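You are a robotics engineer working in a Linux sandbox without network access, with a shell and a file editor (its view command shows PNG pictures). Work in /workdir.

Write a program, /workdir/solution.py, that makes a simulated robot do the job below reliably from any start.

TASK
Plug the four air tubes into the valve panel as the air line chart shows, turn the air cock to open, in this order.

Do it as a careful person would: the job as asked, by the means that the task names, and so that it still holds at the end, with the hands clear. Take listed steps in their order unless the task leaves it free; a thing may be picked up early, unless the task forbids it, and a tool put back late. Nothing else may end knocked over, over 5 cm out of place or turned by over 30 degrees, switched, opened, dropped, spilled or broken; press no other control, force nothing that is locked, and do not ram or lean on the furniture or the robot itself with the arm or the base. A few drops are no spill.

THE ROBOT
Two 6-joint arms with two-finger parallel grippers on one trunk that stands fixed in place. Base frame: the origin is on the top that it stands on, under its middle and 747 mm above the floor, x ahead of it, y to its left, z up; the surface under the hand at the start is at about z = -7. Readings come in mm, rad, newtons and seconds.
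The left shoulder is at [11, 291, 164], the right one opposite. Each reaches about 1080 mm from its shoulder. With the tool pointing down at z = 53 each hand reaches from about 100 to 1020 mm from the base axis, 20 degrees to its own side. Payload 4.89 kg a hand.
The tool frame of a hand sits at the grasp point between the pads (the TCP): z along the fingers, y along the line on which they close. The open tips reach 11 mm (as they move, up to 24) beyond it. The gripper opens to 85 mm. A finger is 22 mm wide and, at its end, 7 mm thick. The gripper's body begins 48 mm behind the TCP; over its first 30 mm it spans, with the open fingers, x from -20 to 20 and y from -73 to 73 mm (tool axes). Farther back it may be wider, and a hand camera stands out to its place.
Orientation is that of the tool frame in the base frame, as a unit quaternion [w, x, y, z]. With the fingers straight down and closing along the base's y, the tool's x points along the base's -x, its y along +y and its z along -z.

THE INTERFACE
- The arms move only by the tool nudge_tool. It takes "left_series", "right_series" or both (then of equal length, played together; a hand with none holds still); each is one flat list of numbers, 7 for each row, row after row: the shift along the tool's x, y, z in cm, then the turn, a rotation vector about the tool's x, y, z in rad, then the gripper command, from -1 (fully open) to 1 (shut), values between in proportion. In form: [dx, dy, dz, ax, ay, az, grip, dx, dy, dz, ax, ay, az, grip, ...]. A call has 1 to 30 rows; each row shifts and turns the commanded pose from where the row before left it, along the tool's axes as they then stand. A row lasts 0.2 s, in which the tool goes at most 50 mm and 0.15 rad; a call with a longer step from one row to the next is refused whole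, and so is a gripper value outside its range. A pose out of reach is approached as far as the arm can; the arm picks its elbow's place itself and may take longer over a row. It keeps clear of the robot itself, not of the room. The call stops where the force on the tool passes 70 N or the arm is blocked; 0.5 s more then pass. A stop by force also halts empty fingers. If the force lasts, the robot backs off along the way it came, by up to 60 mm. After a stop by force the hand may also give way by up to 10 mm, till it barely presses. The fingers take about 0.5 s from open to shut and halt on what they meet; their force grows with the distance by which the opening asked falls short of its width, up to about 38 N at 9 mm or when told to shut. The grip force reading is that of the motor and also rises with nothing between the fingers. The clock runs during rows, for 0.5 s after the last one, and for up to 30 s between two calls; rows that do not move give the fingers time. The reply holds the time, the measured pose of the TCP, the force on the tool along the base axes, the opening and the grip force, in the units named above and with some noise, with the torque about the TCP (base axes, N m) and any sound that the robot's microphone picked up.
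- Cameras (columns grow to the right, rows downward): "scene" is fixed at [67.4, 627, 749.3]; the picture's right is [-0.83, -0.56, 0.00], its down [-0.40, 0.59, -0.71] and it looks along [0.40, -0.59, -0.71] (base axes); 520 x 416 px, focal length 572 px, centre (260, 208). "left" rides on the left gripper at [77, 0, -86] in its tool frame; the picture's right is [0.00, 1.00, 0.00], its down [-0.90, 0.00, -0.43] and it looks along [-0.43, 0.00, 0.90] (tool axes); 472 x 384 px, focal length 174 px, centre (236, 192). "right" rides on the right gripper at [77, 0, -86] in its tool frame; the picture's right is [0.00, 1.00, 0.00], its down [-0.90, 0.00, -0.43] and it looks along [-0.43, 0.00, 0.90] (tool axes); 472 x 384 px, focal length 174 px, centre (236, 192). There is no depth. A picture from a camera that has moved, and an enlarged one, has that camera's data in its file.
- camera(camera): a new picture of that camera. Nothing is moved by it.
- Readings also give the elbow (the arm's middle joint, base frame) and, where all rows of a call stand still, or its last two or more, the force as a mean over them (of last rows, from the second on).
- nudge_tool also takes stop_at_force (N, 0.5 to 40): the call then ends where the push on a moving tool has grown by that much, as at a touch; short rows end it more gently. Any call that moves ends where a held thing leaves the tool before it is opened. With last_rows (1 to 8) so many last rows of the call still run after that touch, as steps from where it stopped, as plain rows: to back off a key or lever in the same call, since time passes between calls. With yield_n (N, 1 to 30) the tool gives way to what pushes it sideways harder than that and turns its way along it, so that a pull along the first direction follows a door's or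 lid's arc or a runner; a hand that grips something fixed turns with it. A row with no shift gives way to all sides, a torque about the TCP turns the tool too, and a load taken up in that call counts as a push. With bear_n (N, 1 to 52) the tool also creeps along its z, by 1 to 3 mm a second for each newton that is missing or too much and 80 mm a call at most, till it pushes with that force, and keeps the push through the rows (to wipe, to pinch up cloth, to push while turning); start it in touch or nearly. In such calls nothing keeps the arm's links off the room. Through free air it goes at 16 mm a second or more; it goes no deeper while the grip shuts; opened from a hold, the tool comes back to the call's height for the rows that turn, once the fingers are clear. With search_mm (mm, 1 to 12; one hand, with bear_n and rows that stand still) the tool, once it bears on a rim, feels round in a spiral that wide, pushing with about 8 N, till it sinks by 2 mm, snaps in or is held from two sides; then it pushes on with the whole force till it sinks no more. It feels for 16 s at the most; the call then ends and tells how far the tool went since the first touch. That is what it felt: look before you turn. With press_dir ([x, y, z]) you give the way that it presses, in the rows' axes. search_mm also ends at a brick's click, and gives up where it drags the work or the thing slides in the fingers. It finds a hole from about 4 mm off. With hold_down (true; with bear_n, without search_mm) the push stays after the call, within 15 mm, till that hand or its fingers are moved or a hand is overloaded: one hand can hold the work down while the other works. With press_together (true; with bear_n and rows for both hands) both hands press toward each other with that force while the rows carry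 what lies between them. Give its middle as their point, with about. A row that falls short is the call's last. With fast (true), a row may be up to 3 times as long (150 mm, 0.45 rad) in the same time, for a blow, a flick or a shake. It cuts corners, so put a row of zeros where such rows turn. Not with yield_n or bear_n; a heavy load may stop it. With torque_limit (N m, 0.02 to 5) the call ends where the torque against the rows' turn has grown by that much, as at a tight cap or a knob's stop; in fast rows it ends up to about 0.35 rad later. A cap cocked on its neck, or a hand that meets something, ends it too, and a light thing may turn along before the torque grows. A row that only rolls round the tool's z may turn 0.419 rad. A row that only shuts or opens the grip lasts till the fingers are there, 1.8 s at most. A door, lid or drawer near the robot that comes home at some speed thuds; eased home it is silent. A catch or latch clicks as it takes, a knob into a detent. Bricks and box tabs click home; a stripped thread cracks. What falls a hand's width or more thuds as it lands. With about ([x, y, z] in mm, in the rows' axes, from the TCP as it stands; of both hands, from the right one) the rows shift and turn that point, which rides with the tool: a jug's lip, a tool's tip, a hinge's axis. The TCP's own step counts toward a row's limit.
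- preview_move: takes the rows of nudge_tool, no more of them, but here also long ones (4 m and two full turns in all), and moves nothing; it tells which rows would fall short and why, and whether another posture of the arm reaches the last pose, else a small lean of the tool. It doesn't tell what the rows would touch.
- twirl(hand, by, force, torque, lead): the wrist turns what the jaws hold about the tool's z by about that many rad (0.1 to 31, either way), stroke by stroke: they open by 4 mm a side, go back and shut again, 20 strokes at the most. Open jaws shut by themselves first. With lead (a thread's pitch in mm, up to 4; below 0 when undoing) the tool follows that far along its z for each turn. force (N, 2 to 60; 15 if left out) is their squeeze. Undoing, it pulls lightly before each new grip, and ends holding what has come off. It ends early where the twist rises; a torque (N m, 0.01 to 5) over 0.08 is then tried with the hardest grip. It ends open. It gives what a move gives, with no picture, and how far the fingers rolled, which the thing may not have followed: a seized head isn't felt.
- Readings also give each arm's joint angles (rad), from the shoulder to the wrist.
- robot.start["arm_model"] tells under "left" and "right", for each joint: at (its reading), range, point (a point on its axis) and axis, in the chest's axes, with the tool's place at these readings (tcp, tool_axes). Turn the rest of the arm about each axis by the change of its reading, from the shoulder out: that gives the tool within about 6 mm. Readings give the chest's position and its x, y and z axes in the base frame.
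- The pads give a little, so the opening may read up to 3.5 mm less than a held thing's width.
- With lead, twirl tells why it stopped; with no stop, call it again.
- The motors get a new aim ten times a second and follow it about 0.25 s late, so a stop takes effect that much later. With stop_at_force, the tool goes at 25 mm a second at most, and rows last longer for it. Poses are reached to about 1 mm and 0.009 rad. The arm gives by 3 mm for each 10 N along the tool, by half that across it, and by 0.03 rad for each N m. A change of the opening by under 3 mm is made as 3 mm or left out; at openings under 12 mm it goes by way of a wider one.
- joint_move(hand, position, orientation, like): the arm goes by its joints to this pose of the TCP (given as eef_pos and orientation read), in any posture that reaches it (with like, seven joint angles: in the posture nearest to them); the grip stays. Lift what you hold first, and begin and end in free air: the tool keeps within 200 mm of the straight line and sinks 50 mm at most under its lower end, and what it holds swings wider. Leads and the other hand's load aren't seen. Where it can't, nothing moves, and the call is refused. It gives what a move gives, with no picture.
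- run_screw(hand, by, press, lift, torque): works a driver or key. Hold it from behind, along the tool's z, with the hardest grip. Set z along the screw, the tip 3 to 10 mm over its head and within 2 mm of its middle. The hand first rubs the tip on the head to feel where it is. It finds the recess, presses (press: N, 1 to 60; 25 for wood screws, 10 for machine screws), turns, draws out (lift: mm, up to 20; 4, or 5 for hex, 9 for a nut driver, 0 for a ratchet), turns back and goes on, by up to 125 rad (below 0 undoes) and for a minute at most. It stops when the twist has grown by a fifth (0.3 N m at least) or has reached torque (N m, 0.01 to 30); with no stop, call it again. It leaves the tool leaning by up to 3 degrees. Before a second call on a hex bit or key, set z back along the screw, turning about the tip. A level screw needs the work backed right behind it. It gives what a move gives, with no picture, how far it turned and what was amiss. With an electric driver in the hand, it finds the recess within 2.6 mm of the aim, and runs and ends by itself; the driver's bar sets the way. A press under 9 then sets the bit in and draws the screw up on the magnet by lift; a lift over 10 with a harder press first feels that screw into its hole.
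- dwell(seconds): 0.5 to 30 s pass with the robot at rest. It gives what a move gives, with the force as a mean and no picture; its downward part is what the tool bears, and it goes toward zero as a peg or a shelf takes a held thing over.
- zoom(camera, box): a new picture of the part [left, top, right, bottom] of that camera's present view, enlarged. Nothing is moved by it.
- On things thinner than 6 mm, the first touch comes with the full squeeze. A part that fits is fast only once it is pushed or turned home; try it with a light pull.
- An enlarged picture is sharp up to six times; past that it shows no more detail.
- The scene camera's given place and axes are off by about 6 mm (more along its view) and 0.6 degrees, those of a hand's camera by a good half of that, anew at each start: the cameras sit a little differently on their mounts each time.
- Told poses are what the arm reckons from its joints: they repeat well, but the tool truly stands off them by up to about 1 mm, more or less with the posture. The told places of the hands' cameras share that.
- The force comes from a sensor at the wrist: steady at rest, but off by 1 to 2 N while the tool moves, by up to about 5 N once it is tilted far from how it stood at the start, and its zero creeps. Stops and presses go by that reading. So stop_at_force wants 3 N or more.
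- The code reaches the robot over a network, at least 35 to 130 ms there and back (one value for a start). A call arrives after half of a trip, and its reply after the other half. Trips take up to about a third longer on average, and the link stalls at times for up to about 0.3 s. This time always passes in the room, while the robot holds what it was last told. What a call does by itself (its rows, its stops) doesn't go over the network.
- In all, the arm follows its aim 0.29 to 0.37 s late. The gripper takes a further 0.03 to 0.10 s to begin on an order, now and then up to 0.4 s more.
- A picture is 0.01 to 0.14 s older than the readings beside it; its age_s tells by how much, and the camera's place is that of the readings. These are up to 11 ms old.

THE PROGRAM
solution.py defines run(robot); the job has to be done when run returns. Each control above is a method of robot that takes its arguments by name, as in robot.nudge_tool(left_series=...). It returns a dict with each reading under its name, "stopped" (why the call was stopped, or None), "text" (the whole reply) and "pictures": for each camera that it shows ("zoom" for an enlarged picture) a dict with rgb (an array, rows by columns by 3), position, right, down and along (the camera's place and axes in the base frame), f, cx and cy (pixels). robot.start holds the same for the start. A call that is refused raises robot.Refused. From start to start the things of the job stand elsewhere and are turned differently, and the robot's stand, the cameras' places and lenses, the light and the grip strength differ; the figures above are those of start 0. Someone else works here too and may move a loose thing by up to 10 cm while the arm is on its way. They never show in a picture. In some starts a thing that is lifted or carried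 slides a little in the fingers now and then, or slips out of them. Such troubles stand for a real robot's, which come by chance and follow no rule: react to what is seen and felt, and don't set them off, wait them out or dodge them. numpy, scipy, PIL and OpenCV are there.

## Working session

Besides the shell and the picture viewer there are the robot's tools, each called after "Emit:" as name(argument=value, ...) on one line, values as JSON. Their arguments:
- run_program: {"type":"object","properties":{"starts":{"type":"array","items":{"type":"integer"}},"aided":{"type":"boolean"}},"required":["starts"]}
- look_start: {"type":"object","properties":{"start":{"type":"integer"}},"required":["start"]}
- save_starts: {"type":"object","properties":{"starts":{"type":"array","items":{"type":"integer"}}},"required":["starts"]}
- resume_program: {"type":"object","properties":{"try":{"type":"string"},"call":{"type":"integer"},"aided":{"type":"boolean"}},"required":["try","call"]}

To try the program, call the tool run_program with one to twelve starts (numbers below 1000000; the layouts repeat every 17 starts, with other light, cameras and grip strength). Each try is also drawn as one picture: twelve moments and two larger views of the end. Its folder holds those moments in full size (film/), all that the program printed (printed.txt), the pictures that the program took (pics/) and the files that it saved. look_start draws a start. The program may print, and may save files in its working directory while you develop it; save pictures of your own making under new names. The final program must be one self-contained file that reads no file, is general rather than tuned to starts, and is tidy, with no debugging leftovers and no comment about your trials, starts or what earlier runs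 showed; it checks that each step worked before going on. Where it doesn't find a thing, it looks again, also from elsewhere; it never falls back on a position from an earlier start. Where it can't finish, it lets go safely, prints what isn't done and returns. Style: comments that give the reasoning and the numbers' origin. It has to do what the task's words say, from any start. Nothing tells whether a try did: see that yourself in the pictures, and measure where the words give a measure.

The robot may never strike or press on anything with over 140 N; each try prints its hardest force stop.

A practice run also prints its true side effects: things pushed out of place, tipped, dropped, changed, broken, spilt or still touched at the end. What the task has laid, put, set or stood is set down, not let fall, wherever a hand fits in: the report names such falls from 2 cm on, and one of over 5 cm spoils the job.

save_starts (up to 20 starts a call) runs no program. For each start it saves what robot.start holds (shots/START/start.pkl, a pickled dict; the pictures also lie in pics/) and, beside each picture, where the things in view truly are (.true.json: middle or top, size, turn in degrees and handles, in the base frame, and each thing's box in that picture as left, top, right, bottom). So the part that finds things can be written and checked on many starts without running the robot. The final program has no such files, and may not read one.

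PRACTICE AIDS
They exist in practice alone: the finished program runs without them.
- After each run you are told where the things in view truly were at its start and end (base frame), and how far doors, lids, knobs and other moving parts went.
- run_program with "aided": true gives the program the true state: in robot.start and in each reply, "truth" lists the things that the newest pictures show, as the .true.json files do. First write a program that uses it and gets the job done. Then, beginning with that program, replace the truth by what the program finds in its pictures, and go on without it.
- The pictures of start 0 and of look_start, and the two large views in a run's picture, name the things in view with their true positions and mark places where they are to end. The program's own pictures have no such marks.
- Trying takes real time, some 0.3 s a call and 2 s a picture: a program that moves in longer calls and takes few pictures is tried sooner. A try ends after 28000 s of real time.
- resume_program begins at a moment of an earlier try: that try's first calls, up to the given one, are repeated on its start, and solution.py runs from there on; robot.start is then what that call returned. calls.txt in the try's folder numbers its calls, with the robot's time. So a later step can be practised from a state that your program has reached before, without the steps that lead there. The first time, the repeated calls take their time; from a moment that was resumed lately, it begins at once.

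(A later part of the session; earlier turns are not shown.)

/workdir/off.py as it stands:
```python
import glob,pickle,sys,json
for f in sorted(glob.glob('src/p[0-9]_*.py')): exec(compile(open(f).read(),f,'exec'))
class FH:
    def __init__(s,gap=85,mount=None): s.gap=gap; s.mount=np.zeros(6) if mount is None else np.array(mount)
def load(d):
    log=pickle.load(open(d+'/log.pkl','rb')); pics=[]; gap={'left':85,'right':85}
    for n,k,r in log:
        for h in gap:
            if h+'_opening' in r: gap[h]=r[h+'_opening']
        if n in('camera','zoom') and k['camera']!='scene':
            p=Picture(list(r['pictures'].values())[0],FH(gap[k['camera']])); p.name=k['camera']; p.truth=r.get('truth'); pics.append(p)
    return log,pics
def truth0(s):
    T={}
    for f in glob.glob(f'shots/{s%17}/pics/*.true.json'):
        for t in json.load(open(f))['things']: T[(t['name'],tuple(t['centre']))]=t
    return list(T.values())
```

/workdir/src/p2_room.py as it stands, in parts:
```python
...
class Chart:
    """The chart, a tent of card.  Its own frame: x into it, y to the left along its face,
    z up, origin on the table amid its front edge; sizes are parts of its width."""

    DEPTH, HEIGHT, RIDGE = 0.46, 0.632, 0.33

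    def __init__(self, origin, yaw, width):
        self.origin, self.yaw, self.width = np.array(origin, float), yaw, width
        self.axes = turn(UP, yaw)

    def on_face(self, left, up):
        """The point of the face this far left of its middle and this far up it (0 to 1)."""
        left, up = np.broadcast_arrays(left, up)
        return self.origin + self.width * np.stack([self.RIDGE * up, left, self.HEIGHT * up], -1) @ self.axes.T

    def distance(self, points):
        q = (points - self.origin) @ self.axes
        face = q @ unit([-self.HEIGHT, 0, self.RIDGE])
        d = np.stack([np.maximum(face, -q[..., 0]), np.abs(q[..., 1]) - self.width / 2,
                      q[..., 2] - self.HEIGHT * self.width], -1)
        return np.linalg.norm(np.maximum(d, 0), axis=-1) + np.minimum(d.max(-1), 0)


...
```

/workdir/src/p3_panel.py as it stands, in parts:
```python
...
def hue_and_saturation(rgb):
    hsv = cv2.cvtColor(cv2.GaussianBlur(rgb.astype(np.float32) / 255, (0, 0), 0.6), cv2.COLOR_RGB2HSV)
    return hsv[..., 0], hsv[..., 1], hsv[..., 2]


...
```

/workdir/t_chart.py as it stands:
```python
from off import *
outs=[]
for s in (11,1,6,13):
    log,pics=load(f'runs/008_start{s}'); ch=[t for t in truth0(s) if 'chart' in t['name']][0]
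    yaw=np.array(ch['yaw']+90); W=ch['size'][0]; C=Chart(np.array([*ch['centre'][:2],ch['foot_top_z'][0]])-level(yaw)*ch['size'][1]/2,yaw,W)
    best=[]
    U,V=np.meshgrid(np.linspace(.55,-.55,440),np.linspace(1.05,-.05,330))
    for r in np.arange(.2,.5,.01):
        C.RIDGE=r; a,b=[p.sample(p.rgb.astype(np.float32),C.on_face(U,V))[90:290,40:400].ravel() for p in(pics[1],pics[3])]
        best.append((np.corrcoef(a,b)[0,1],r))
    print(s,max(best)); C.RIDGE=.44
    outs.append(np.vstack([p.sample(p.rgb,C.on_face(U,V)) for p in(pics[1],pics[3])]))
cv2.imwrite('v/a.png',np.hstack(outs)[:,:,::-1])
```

View /workdir/v/a.png

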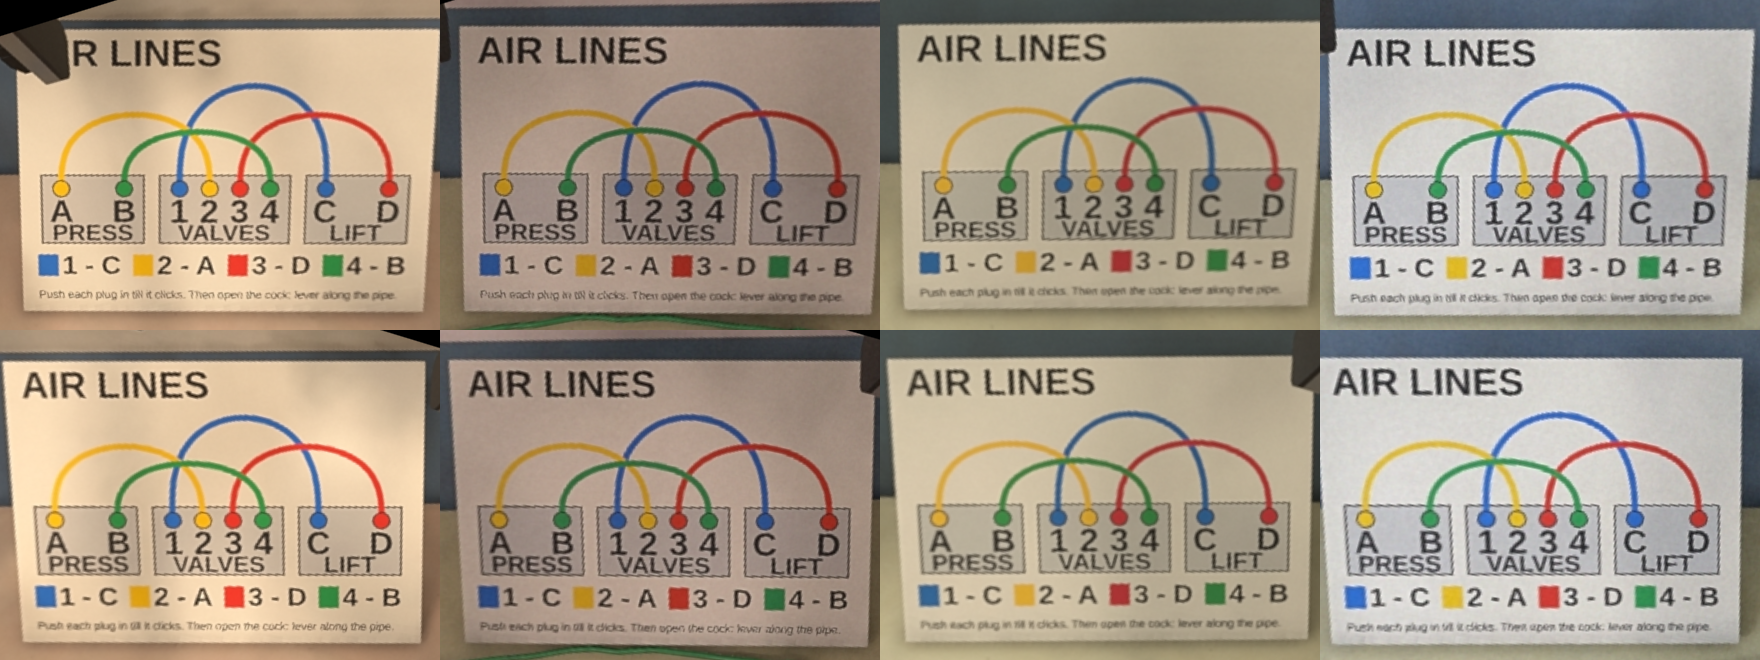

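```bash
cd /workdir; sed -i 's/C.RIDGE=.44/C.RIDGE=.365/; s/for s in (11,1,6,13)/for s in (11,13)/; s/np.linspace(.55,-.55,440),np.linspace(1.05,-.05,330)/np.linspace(.55,-.55,881),np.linspace(1.05,-.05,551)/; s/for r in np.arange(.2,.5,.01)/for r in [.35]/; s/for p in(pics\[1\],pics\[3\])\]))/for p in(pics[3],)]))/' t_chart.py; sed -i 's/0.46, 0.632, 0.33/0.46, 0.632, 0.365/' src/p2_room.py; cat >> t_chart.py <<'E'
for im in outs:
    h,s,v=hue_and_saturation(im); m=cv2.morphologyEx((s>.5).astype(np.uint8),cv2.MORPH_OPEN,cv2.getStructuringElement(cv2.MORPH_ELLIPSE,(19,19)))
    n,l,st,c=cv2.connectedComponentsWithStats(m)
    print([(round(.55-x/800,3),round(1.05-y/500,3),a) for (x,y),a in sorted(zip(c.tolist(),st[:,4].tolist())) if 300<a<2500])
E
python t_chart.py
```

```text
11 (np.float64(0.779835986852968), 0.35)
13 (np.float64(0.8884276444603375), 0.35)
[(0.428, 0.175, 944), (0.393, 0.449, 844), (0.24, 0.447, 322), (0.195, 0.175, 1587), (0.106, 0.447, 451), (0.033, 0.448, 849), (-0.039, 0.174, 1395), (-0.041, 0.447, 769), (-0.114, 0.446, 346), (-0.249, 0.447, 495), (-0.273, 0.173, 958), (-0.403, 0.446, 770)]
[(0.455, 0.171, 1253), (0.418, 0.452, 661), (0.26, 0.45, 373), (0.214, 0.173, 1325), (0.122, 0.451, 631), (0.047, 0.452, 677), (-0.026, 0.173, 1253), (-0.028, 0.452, 605), (-0.104, 0.451, 399), (-0.241, 0.451, 658), (-0.265, 0.174, 1046), (-0.397, 0.452, 634)]
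```

View /workdir/v/a.png

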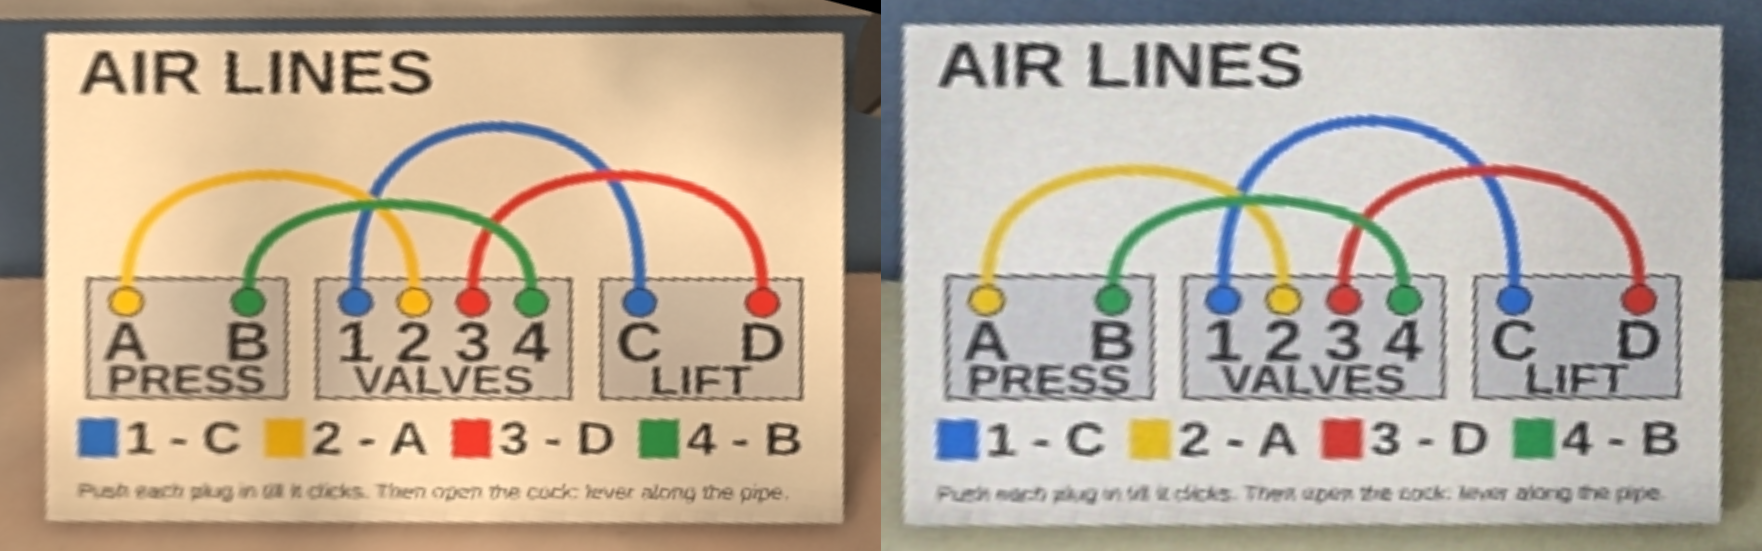

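```bash
cd /workdir && ls -la . src && cat src/p1_body.py
```

```text
.:
total 132
drwxr-xr-x  8 agent agent  4096 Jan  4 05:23 .
drwxr-xr-x 22 root  root   4096 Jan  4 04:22 ..
-rw-r--r--  1 agent agent   763 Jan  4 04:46 e1.py
-rw-r--r--  1 agent agent  1119 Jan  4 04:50 e2.py
-rw-r--r--  1 agent agent  1076 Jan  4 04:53 e3.py
-rw-r--r--  1 agent agent  1267 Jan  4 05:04 e4.py
-rw-r--r--  1 agent agent  1473 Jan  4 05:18 e5.py
-rw-r--r--  1 agent agent   572 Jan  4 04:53 kin_test.py
-rw-r--r--  1 agent agent  2884 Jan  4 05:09 meas.py
-rw-r--r--  1 agent agent   626 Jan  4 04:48 mo.py
-rw-r--r--  1 agent agent   579 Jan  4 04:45 mont.py
-rw-r--r--  1 agent agent   836 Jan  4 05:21 off.py
drwxr-xr-x  2 agent agent  4096 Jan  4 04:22 pics
drwxr-xr-x 14 agent agent  4096 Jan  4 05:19 runs
drwxr-xr-x 19 agent agent  4096 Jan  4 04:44 shots
-rw-r--r--  1 agent agent 35061 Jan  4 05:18 solution.py
drwxr-xr-x  2 agent agent  4096 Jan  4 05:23 src
drwxr-xr-x  3 agent agent  4096 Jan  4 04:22 start0
-rw-r--r--  1 agent agent  1059 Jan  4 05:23 t_chart.py
-rw-r--r--  1 agent agent  1071 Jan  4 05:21 t_col.py
-rw-r--r--  1 agent agent   765 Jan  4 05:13 t_kin.py
-rw-r--r--  1 agent agent  2184 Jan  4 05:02 tri1.py
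-rw-r--r--  1 agent agent   824 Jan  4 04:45 truths.py
drwxr-xr-x  2 agent agent  4096 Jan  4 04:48 v
-rw-r--r--  1 agent agent  3911 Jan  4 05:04 xlib.py

src:
total 52
drwxr-xr-x 2 agent agent  4096 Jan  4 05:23 .
drwxr-xr-x 8 agent agent  4096 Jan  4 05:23 ..
-rw-r--r-- 1 agent agent   703 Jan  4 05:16 dev_log.py
-rw-r--r-- 1 agent agent  7520 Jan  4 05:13 p1_body.py
-rw-r--r-- 1 agent agent 17097 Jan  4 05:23 p2_room.py
-rw-r--r-- 1 agent agent  4946 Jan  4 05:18 p3_panel.py
-rw-r--r-- 1 agent agent  3323 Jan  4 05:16 p6_job.py
"""Plug the four air tubes into the valve panel as the chart shows, then open the air cock.

The plugs lie flat and the ports face up.  So each plug is gripped with the fingers
at 45 degrees to its axis: the hand leans 45 degrees one way to pick it up and 45
degrees the other way to push it in, and never has to lie level near the table.
One arm works at a time, the other waits at its side.

Lengths are in mm, angles in degrees, forces in N, unless a name or comment says otherwise.
"""
import itertools
from collections import namedtuple

import cv2
import numpy as np
from scipy import ndimage
from scipy.optimize import least_squares
from scipy.spatial.transform import Rotation

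UP = np.array([0.0, 0.0, 1.0])


class Setback(Exception):
    """A step did not work; the caller looks again and has another go."""


# --------------------------------------------------------------------------- geometry

# p: the TCP; R: the tool's axes as columns.  Both may be stacks of many poses.
Pose = namedtuple("Pose", "p R")
FINGERS_DOWN = np.diag([-1.0, 1.0, -1.0])


def unit(v):
    v = np.asarray(v, float)
    return v / np.linalg.norm(v, axis=-1, keepdims=True)


def wrap(angle):
    return (angle + 180.0) % 360.0 - 180.0


def bearing(v):
    return np.degrees(np.arctan2(v[..., 1], v[..., 0]))


def level(angle):
    """The level unit vector with this bearing."""
    a = np.radians(angle)
    return np.stack([np.cos(a), np.sin(a), np.zeros_like(a)], -1)


def turn(axis, angle):
    return Rotation.from_rotvec(unit(axis) * np.radians(angle)).as_matrix()


def attitude(yaw, pitch=0.0, roll=0.0):
    """Tool axes.  At yaw 0 the camera is on the robot's side of the hand; a positive
    pitch swings the fingers to the camera's side, which puts the camera on top."""
    angles = np.stack(np.broadcast_arrays(yaw, roll, pitch), -1)
    return Rotation.from_euler("ZXY", angles, degrees=True).as_matrix() @ FINGERS_DOWN


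def shifted(pose, offset):
    return Pose(pose.p + offset, pose.R)


def stacked(poses):
    return Pose(np.array([q.p for q in poses]), np.array([q.R for q in poses]))


def box_distance(points, low, high):
    """Signed distance from points to an axis-parallel box."""
    d = np.maximum(low - points, points - high)
    return np.linalg.norm(np.maximum(d, 0), axis=-1) + np.minimum(d.max(-1), 0)


def segment_distance(points, a, b):
    t = np.clip(((points - a) * (b - a)).sum(-1) / ((b - a) ** 2).sum(-1), 0, 1)
    return np.linalg.norm(points - a - t[..., None] * (b - a), axis=-1)


# --------------------------------------------------------------------------- the arm

# Link lengths and offsets, as robot.start["arm_model"] gives them.
UPPER_ARM, FOREARM, WRIST_ASIDE, WRIST_LINK, WRIST_TO_TCP = 425.0, 392.0, 134.0, 100.0, 242.0
CAMERA_AT = np.array([77.0, 0.0, -86.0])
CAMERA_AXES = np.array([[0, 1, 0], [-0.9028, 0, -0.43], [-0.43, 0, 0.9028]])  # right, down, along
FULL_GAP = 85.0
PAD_HALF_WIDTH, PAD_THICKNESS = 11.0, 7.0


def tip_reach(gap):
    """How far the fingertips stand beyond the TCP: 24 shut, 11 open, on an arc between."""
    return 24.0 - 13.0 * (gap / FULL_GAP) ** 3


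def hand_balls(gap):
    """Balls (x, y, z, radius; tool frame) that cover the gripper and its camera."""
    tip, half = tip_reach(gap), gap / 2
    balls = [(0, 0, -72, 36), (0, 0, -100, 41), (0, 0, -130, 42), (77, 0, -86, 26), (52, 0, -104, 22)]
    for s in (-1, 1):
        balls += [(x, s * (half + 3.5), tip - z, 4) for x in (-7, 0, 7) for z in (4, 12)]
        balls += [(0, s * (half + 6), tip - 24, 12), (0, s * (half + 11), tip - 42, 14),
                  (0, s * (0.7 * half + 24), tip - 62, 18), (0, s * (0.3 * half + 40), -62, 20)]
    return np.array(balls, float)


class Arm:
    """Kinematics of one arm in its usual posture (elbow up), for stacks of poses."""

    def __init__(self, name, start):
        self.name = name
        self.side = 1.0 if name == "left" else -1.0
        model = start["arm_model"][name]
        self.base = np.array(start["chest position"]) + model["point"][0]
        self.limits = np.delete(np.degrees(model["range"]), 2, axis=0)  # the third joint is a dummy

    def solve(self, pose):
        """Joint angles (nan out of reach) and the joints' places."""
        x, z = pose.R[..., 0], pose.R[..., 2]
        wrist = pose.p - WRIST_TO_TCP * z
        out = wrist - self.base
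        with np.errstate(invalid="ignore"):
            heading = bearing(out) + self.side * np.degrees(
                np.arcsin(WRIST_ASIDE / np.hypot(out[..., 0], out[..., 1])))
            ahead, across = level(heading), level(heading + 90)
            link = unit(np.cross(z, across))
            knuckle = wrist - WRIST_LINK * link
            r, h = ((knuckle - self.base) * ahead).sum(-1), knuckle[..., 2] - self.base[2]
            bend = np.arccos((r * r + h * h - UPPER_ARM ** 2 - FOREARM ** 2) / (2 * UPPER_ARM * FOREARM))
        lift = np.arctan2(r, h) - np.arctan2(FOREARM * np.sin(bend), UPPER_ARM + FOREARM * np.cos(bend))
        joints = np.degrees(np.stack([
            -self.side * np.radians(heading), lift, bend,
            lift + bend - np.arctan2(-link[..., 2], (link * ahead).sum(-1)),
            np.arccos(np.clip(-self.side * (z * across).sum(-1), -1, 1)),
            self.side * np.arctan2((np.cross(link, x) * z).sum(-1), -(link * x).sum(-1))], -1))
        inward = -self.side * across
        elbow = self.base + UPPER_ARM * (np.sin(lift)[..., None] * ahead + np.cos(lift)[..., None] * UP)
        places = dict(shoulder=self.base + 138 * inward, upper_end=elbow + 138 * inward, elbow=elbow,
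                      fore_end=knuckle - WRIST_ASIDE * inward, knuckle=knuckle, wrist=wrist,
                      inward=inward, link=link, z=z, heading=heading)
        return joints, places

    def slack(self, joints):
        """Degrees to the nearest joint limit; negative beyond it or out of reach."""
        room = np.minimum(joints - self.limits[:, 0], self.limits[:, 1] - joints).min(-1)
        return np.nan_to_num(room, nan=-90.0)

    def link_balls(self, at):
        """Centres and radii of balls over the forearm (the first six) and the wrist."""
        centres = [at["elbow"] + t * (at["fore_end"] - at["elbow"]) for t in np.linspace(0.1, 0.85, 6)]
        centres += [at["fore_end"] - 12 * at["inward"], at["fore_end"] + 55 * at["inward"],
                    at["knuckle"] + 12 * at["inward"], at["knuckle"] - 18 * at["link"],
                    at["knuckle"] + 50 * at["link"], at["wrist"] - 20 * at["z"],
                    at["wrist"] + 30 * at["z"], at["wrist"] + 75 * at["z"]]
        return np.stack(centres, -2), np.array([50.0] * 6 + [48] * 2 + [45] * 6)

    def angles(self, pose):
        """Yaw, pitch and roll, the yaw unwrapped so that the last joint never crosses its stop."""
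        yaw, roll, pitch = Rotation.from_matrix(pose.R @ FINGERS_DOWN).as_euler("ZXY", degrees=True)
        joints, at = self.solve(pose)
        near = np.nan_to_num(self.side * joints[5] + at["heading"], nan=yaw)
        return np.array([near + wrap(yaw - near), pitch, roll])

    def between(self, a, b, step=40.0, twist=7.5):
        """Poses from a (left out) to b, straight in place and angles, one for each row."""
        start, end = self.angles(a), self.angles(b)
        n = max(np.linalg.norm(b.p - a.p) / step, np.linalg.norm(end - start) / twist, 1)
        t = np.linspace(0, 1, int(np.ceil(n)) + 1)[1:, None]
        return Pose(a.p + t * (b.p - a.p), attitude(*(start + t * (end - start)).T))
```

```bash
cd /workdir && cat src/p2_room.py
```

```text
# --------------------------------------------------------------------------- the room

class Panel:
    """The valve panel.  Its own frame: x toward the chart, y along the row toward port A,
    z up, origin amid the mouths of ports 1 to 4.  The sizes were measured in close
    pictures of a panel with a port pitch of 35.4; `scale` fits them to the one at hand."""

    PORTS = {"A": (11.8, 190.2), "B": (11.8, 116.2), "1": (0, 53.1), "2": (0, 17.7),
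             "3": (0, -17.7), "4": (0, -53.1), "C": (11.8, -116.2), "D": (11.8, -190.2)}
    MOUTH_HEIGHT = 51.8     # of all ports, over the table
    RING_RADIUS = 4.6       # the bright rim of a port's bore
    COCK = (45.5, -276.1, -7.0)     # where the lever meets its axis
    LEVER = (17.0, 62.0)    # the red sleeve, from the axis
    PLATE = ((-44, -331, -60), (68, 254, -46))
    BLOCK = ((-15, -75, -50), (57, 75, -19))
    CYLINDERS = (((-3, 101, -50), (28, 200, -18)), ((-3, -200, -50), (28, -101, -18)))
    FITTINGS = (((30, -65, -20), (55, 65, -3)),         # solenoids
                ((4, 200, -38), (20, 230, -22)), ((4, -230, -38), (20, -200, -22)),     # rods
                ((41, -260, -40), (51, -75, -28)),      # pipe
                ((34, -298, -50), (57, -254, -3)), ((-20, -282, -11), (46, -270, -3)))  # cock, lever

    def __init__(self, origin, yaw, scale=1.0, port_shifts=np.zeros((8, 2))):
        self.origin, self.yaw, self.scale = np.array(origin, float), yaw, scale
        self.axes = turn(UP, yaw)
        self.ports = {name: self.place((*(at + shift), 0))
                      for (name, at), shift in zip(self.PORTS.items(), port_shifts)}

    def place(self, local):
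        return self.origin + self.scale * np.asarray(local, float) @ self.axes.T

    def local(self, points):
        return (points - self.origin) @ self.axes / self.scale

    def distance(self, points):
        q = self.local(points)
        boxes = [self.PLATE, self.BLOCK, *self.CYLINDERS, *self.FITTINGS]
        boxes += [((x - 8, y - 8, -20), (x + 8, y + 8, 0)) for x, y in self.PORTS.values()]
        return self.scale * np.min([box_distance(q, *np.array(b, float)) for b in boxes], 0)


class Chart:
    """The chart, a tent of card.  Its own frame: x into it, y to the left along its face,
    z up, origin on the table amid its front edge; sizes are parts of its width."""

    DEPTH, HEIGHT, RIDGE = 0.46, 0.632, 0.365

    def __init__(self, origin, yaw, width):
        self.origin, self.yaw, self.width = np.array(origin, float), yaw, width
        self.axes = turn(UP, yaw)

    def on_face(self, left, up):
        """The point of the face this far left of its middle and this far up it (0 to 1)."""
        left, up = np.broadcast_arrays(left, up)
        return self.origin + self.width * np.stack([self.RIDGE * up, left, self.HEIGHT * up], -1) @ self.axes.T

    def distance(self, points):
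        q = (points - self.origin) @ self.axes
        face = q @ unit([-self.HEIGHT, 0, self.RIDGE])
        d = np.stack([np.maximum(face, -q[..., 0]), np.abs(q[..., 1]) - self.width / 2,
                      q[..., 2] - self.HEIGHT * self.width], -1)
        return np.linalg.norm(np.maximum(d, 0), axis=-1) + np.minimum(d.max(-1), 0)


class Room:
    """What the arms must keep clear of, as far as it is known yet."""

    def __init__(self):
        self.table = -5.0       # the robot stands on it, on plates of about this height
        self.panel = None
        self.chart = None
        self.seated = {}        # port name: colour of the plug in it

    def fixed_distance(self, points):
        """To the trunk, the chart and the wall behind it."""
        trunk = np.minimum(segment_distance(points, np.zeros(3), 170 * UP) - 60,
                           segment_distance(points, 170 * UP, np.array([-330.0, 0, 900])) - 45)
        if self.chart is None:
            # The chart stands somewhere beyond the tubes and is lower than the hands start.
            unknown = box_distance(points, np.array([340.0, -900, -50]), np.array([1200.0, 900, 290]))
            return np.minimum(trunk, unknown)
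        wall = self.chart.DEPTH * self.chart.width + 50 - (points - self.chart.origin) @ self.chart.axes[:, 0]
        return np.minimum(np.minimum(trunk, wall), self.chart.distance(points))

    def low_distance(self, points):
        """To the table and the panel."""
        d = points[..., 2] - self.table
        return d if self.panel is None else np.minimum(d, self.panel.distance(points))

    def arch_distance(self, points):
        """To the space in which the tubes that are plugged in may stand."""
        if not self.seated:
            return np.full(points.shape[:-1], np.inf)
        along = [Panel.PORTS[name][1] for name in self.seated]
        return box_distance(self.panel.local(points), np.array([-70, min(along) - 25, -50]),
                            np.array([35, max(along) + 25, 175]))


# --------------------------------------------------------------------------- pictures

class Picture:
    """A picture with its camera, whose mount can be corrected afterwards."""

    def __init__(self, data, hand):
        self.rgb, self.f, self.hand, self.gap = data["rgb"], data["f"], hand, hand.gap
        self.centre = np.array([data["cx"], data["cy"]]) - 0.5  # cx and cy count from a pixel's edge
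        self.told_at = np.array(data["position"], float)
        self.told_axes = np.array([data["right"], data["down"], data["along"]], float)
        R = self.told_axes.T @ CAMERA_AXES
        self.tool = Pose(self.told_at - R @ CAMERA_AT, R)
        self.remount(hand.mount)

    def remount(self, mount):
        """mount: the camera's shift (mm) and turn (degrees) on the hand, in the tool's axes."""
        self.at = self.told_at + self.tool.R @ mount[:3]
        self.axes = Rotation.from_rotvec(self.tool.R @ np.radians(mount[3:])).apply(self.told_axes)
        return self

    def project(self, points):
        q = (points - self.at) @ self.axes.T
        return self.centre + self.f * q[..., :2] / np.maximum(q[..., 2:], 1.0)

    def ray(self, pixels):
        q = (np.asarray(pixels, float) - self.centre) / self.f
        return unit(np.concatenate([q, np.ones_like(q[..., :1])], -1) @ self.axes)

    def on_level(self, pixels, z):
        ray = self.ray(pixels)
        return self.at + ray * (z - self.at[2]) / ray[..., 2:]

    def sample(self, image, points, outside=0.0):
        """The image's values where these points appear."""
        uv = self.project(points).astype(np.float32)
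        rows = uv if uv.ndim == 3 else uv.reshape(1, -1, 2)
        values = cv2.remap(image, rows, None, cv2.INTER_LINEAR, borderMode=cv2.BORDER_CONSTANT,
                           borderValue=(outside,) * 4)
        return values.reshape(uv.shape[:-1] + image.shape[2:])

    def unhidden(self):
        """1 where the hand's own fingers and body are not in the way."""
        mask = np.ones(self.rgb.shape[:2], np.uint8)
        tip, half = tip_reach(self.gap), self.gap / 2
        parts = [[(x, y, z) for x in (-22, 22) for y in (-45, 45) for z in (-47, -75)]]
        for s in (-1, 1):
            parts.append([(x, s * y, z) for x in (-12, 12) for y, z in
                          ((half - 1, tip + 1), (half + 9, tip + 1), (half - 1, tip - 45), (half + 18, tip - 45))])
            parts.append([(x, s * y, z) for x in (-20, 20) for y, z in
                          ((half, tip - 40), (half + 30, tip - 36), (0.3 * half, -70), (78, -70))])
        for corners in parts:
            uv = self.project(self.tool.p + np.array(corners, float) @ self.tool.R.T)
            cv2.fillConvexPoly(mask, cv2.convexHull(np.round(uv).astype(np.int32)), 0)
        return mask.astype(np.float32)


def level_grid(centre, half_x, half_y, step, axes=np.eye(3)):
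    """Points of a level rectangle, rows along the first axis and columns along the second."""
    x, y = np.meshgrid(np.arange(-half_x, half_x + step / 2, step),
                       np.arange(-half_y, half_y + step / 2, step), indexing="ij")
    return centre + x[..., None] * axes[:, 0] + y[..., None] * axes[:, 1]


# --------------------------------------------------------------------------- moving a hand

class Hand(Arm):
    """One arm with its gripper and camera."""

    def __init__(self, name, robot, readings, room):
        super().__init__(name, robot.start)
        self.robot, self.readings, self.room = robot, readings, room
        self.gap = FULL_GAP         # the opening asked for
        self.mount = np.zeros(6)
        self.other = None
        # It waits high up at its own side, within the space in which the hands start.
        self.rest = Pose(np.array([360.0, self.side * 380, 400]), attitude(0))

    def read(self, what):
        return np.array(self.readings[f"{self.name}_{what}"], float)

    @property
    def pose(self):
        w, x, y, z = self.read("orientation")
        return Pose(self.read("eef_pos"), Rotation.from_quat([x, y, z, w]).as_matrix())

    @property
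    def opening(self):
        return float(self.read("opening"))

    def balls(self, pose, gap):
        """Joint angles, and centres and radii of balls over the links and over the hand."""
        joints, at = self.solve(pose)
        hand = hand_balls(gap)
        centres = pose.p[..., None, :] + hand[:, :3] @ np.swapaxes(pose.R, -1, -2)
        return joints, at, self.link_balls(at), (centres, hand[:, 3])

    def clearance(self, pose, gap=None, working=False):
        """Room to spare (mm) at each pose, beyond a safe margin; negative where it won't do.
        A working hand may go among the tubes and put its fingertips to the table or the panel."""
        room = self.room
        gap = self.opening if gap is None else gap
        joints, at, (links, link_r), (hand, hand_r) = self.balls(pose, gap)
        points, radii = np.concatenate([links, hand], -2), np.concatenate([link_r, hand_r])
        margin = np.concatenate([np.full(len(link_r), 12.0), np.full(len(hand_r), 3.0 if working else 20.0)])
        low_margin = np.where(working & (radii < 15), -np.inf, margin)
        spare = np.minimum(room.fixed_distance(points) - margin, room.low_distance(points) - low_margin)
        if not working:
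            spare = np.minimum(spare, room.arch_distance(points))
        for arm in (self, self.other):
            spare = np.minimum(spare, segment_distance(points, arm.base - 170 * UP, arm.base + 10 * UP) - 80)
        # Wrist and hand against the arm's own upper arm, the hand also against its forearm.
        shoulder, upper_end, elbow, fore_end = (
            at[k][..., None, :] for k in ("shoulder", "upper_end", "elbow", "fore_end"))
        far, n = points[..., 6:, :], len(link_r)
        spare[..., 6:] = np.minimum(spare[..., 6:], np.minimum(
            segment_distance(far, shoulder, upper_end) - 62, segment_distance(far, shoulder, self.base) - 70))
        spare[..., n:] = np.minimum(spare[..., n:], segment_distance(hand, elbow, fore_end) - 52)
        _, _, *others = self.other.balls(self.other.pose, self.other.opening)
        for centres, r in others:
            apart = np.linalg.norm(points[..., None, :] - centres[r > 15], axis=-1) - r[r > 15]
            spare = np.minimum(spare, apart.min(-1) - 30)
        # A degree of room in a joint is counted as 3 mm, and 4 degrees are kept in hand.
        return np.minimum(np.nan_to_num((spare - radii).min(-1), nan=-300), 3 * (self.slack(joints) - 4))

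    def route(self, start, goal, gap=None):
        """The shortest of some simple ways (straight, or by one or two high points) that is clear."""
        def raised(pose, z, angles=None):
            R = pose.R if angles is None else attitude(*angles)
            return Pose(np.array([*pose.p[:2], max(z, pose.p[2])]), R)

        def length(way):
            return sum(len(self.between(a, b).p) for a, b in zip([start] + way, way))

        yaws = self.angles(start)[0], self.angles(goal)[0]
        ways = [[]]
        for z in (140, 240, 340, 400):
            ways += [[raised(start, z)], [raised(goal, z)], [raised(start, z), raised(goal, z)],
                     [raised(start, z, (yaws[0], 0, 0)), raised(goal, z, (yaws[1], 0, 0))]]
            for x, y in ((330, 0), (380, 250 * self.side), (420, -100 * self.side)):
                hub = Pose(np.array([x, y, z], float), attitude(np.mean(yaws)))
                ways += [[hub], [raised(start, z), hub, raised(goal, z)]]
        # Near its ends a way may be as tight as the ends themselves are.
        ends = [(end.p, min(0.0, self.clearance(end, gap) - 2)) for end in (start, goal)]
        for way in sorted((w + [goal] for w in ways), key=length):
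            for a, b in zip([start] + way, way):
                poses = self.between(a, b, 20, 6)
                least = np.min([np.minimum(0, tight + 0.15 * np.linalg.norm(poses.p - p, axis=-1))
                                for p, tight in ends], 0)
                if np.any(self.clearance(poses, gap) < least) or np.any(self.clearance(poses, gap, True) < -3):
                    break
            else:
                return way
        return None

    def send(self, rows, **options):
        """Play rows of a shift (mm) and a turn (rad) in the tool's axes; gives the last reply."""
        grip = float(np.clip(1 - 2 * self.gap / FULL_GAP, -1, 1))
        for i in range(0, len(rows), 30):
            series = [float(v) for row in rows[i:i + 30] for v in (*np.divide(row[:3], 10), *row[3:], grip)]
            reply = self.robot.nudge_tool(**{f"{self.name}_series": series}, **options)
            self.readings.update(reply)
            if reply["stopped"]:
                break
        return reply

    def move(self, *goals, step=40.0, twist=7.5, **options):
        """Go straight through these poses; step and twist are those of a row (0.2 s)."""
        rows, now = [], self.pose
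        for goal in goals:
            for p, R in zip(*self.between(now, goal, step, twist)):
                rows.append([*((p - now.p) @ now.R), *Rotation.from_matrix(now.R.T @ R).as_rotvec()])
                now = Pose(p, R)
        return self.send(rows, **options)

    def off_by(self, goal):
        """How far the tool is from a pose, a degree counted as a millimetre."""
        now = self.pose
        return max(np.linalg.norm(goal.p - now.p), np.degrees(Rotation.from_matrix(now.R.T @ goal.R).magnitude()))

    def reach(self, *goals, within=3.0, **options):
        """Move, and make sure that the hand has arrived."""
        reply = self.move(*goals, **options)
        if not reply["stopped"] and within < self.off_by(goals[-1]) < 25:
            reply = self.move(goals[-1], step=10)
        if reply["stopped"] or self.off_by(goals[-1]) > max(within, 3.0):
            raise Setback(f"the {self.name} hand did not arrive: {reply['stopped'] or 'it fell short'}")

    def travel(self, goal, **options):
        way = self.route(self.pose, goal)
        if way is None:
            raise Setback(f"no clear way for the {self.name} hand")
        self.reach(*way, **options)

    def set_gap(self, gap):
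        self.gap = gap
        return self.send([[0] * 6])

    def park(self):
        if self.off_by(self.rest) > 10:
            self.travel(self.rest, within=10)

    def snap(self, target=None, half=None):
        """A picture: all of the view, or as much as shows `half` mm above and below the target."""
        if target is None:
            return Picture(self.robot.camera(camera=self.name)["pictures"][self.name], self)
        lens, pose = self.robot.start["pictures"][self.name], self.pose
        q = CAMERA_AXES @ ((target - pose.p) @ pose.R - CAMERA_AT - self.mount[:3])
        size = np.array(lens["rgb"].shape[1::-1])
        reach = size / 2 * np.clip(lens["f"] * half / q[2] / (size[1] / 2), 1 / 6, 0.9)
        middle = np.clip([lens["cx"], lens["cy"]] + lens["f"] * q[:2] / q[2], reach, size - reach)
        box = [int(round(v)) for v in (*(middle - reach), *(middle + reach))]
        return Picture(self.robot.zoom(camera=self.name, box=box)["pictures"]["zoom"], self)

    @staticmethod
    def eye_pose(eye, target, yaw, inward):
        """The pose with the camera at `eye` that has the target `inward` degrees from the tool's z,
        toward the fingers.  The fingertips are at 31, the picture's upper edge at -22."""
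        sight = unit(target - eye)
        top = unit(-level(yaw) + (level(yaw) @ sight) * sight)
        c, s = np.cos(np.radians(inward)), np.sin(np.radians(inward))
        x, z = c * top - s * sight, c * sight + s * top
        R = np.column_stack([x, np.cross(z, x), z])
        return Pose(eye - R @ CAMERA_AT, R)

    def go_to_first(self, poses):
        """Go to the first of these poses that is clear and can be reached; tells whether there was one."""
        poses = list(poses)
        spare = self.clearance(stacked(poses))
        for pose in [q for q, s in zip(poses, spare) if s > 0][:6]:
            way = self.route(self.pose, pose)
            if way:
                self.reach(*way, within=10)
                return True
        return False
```

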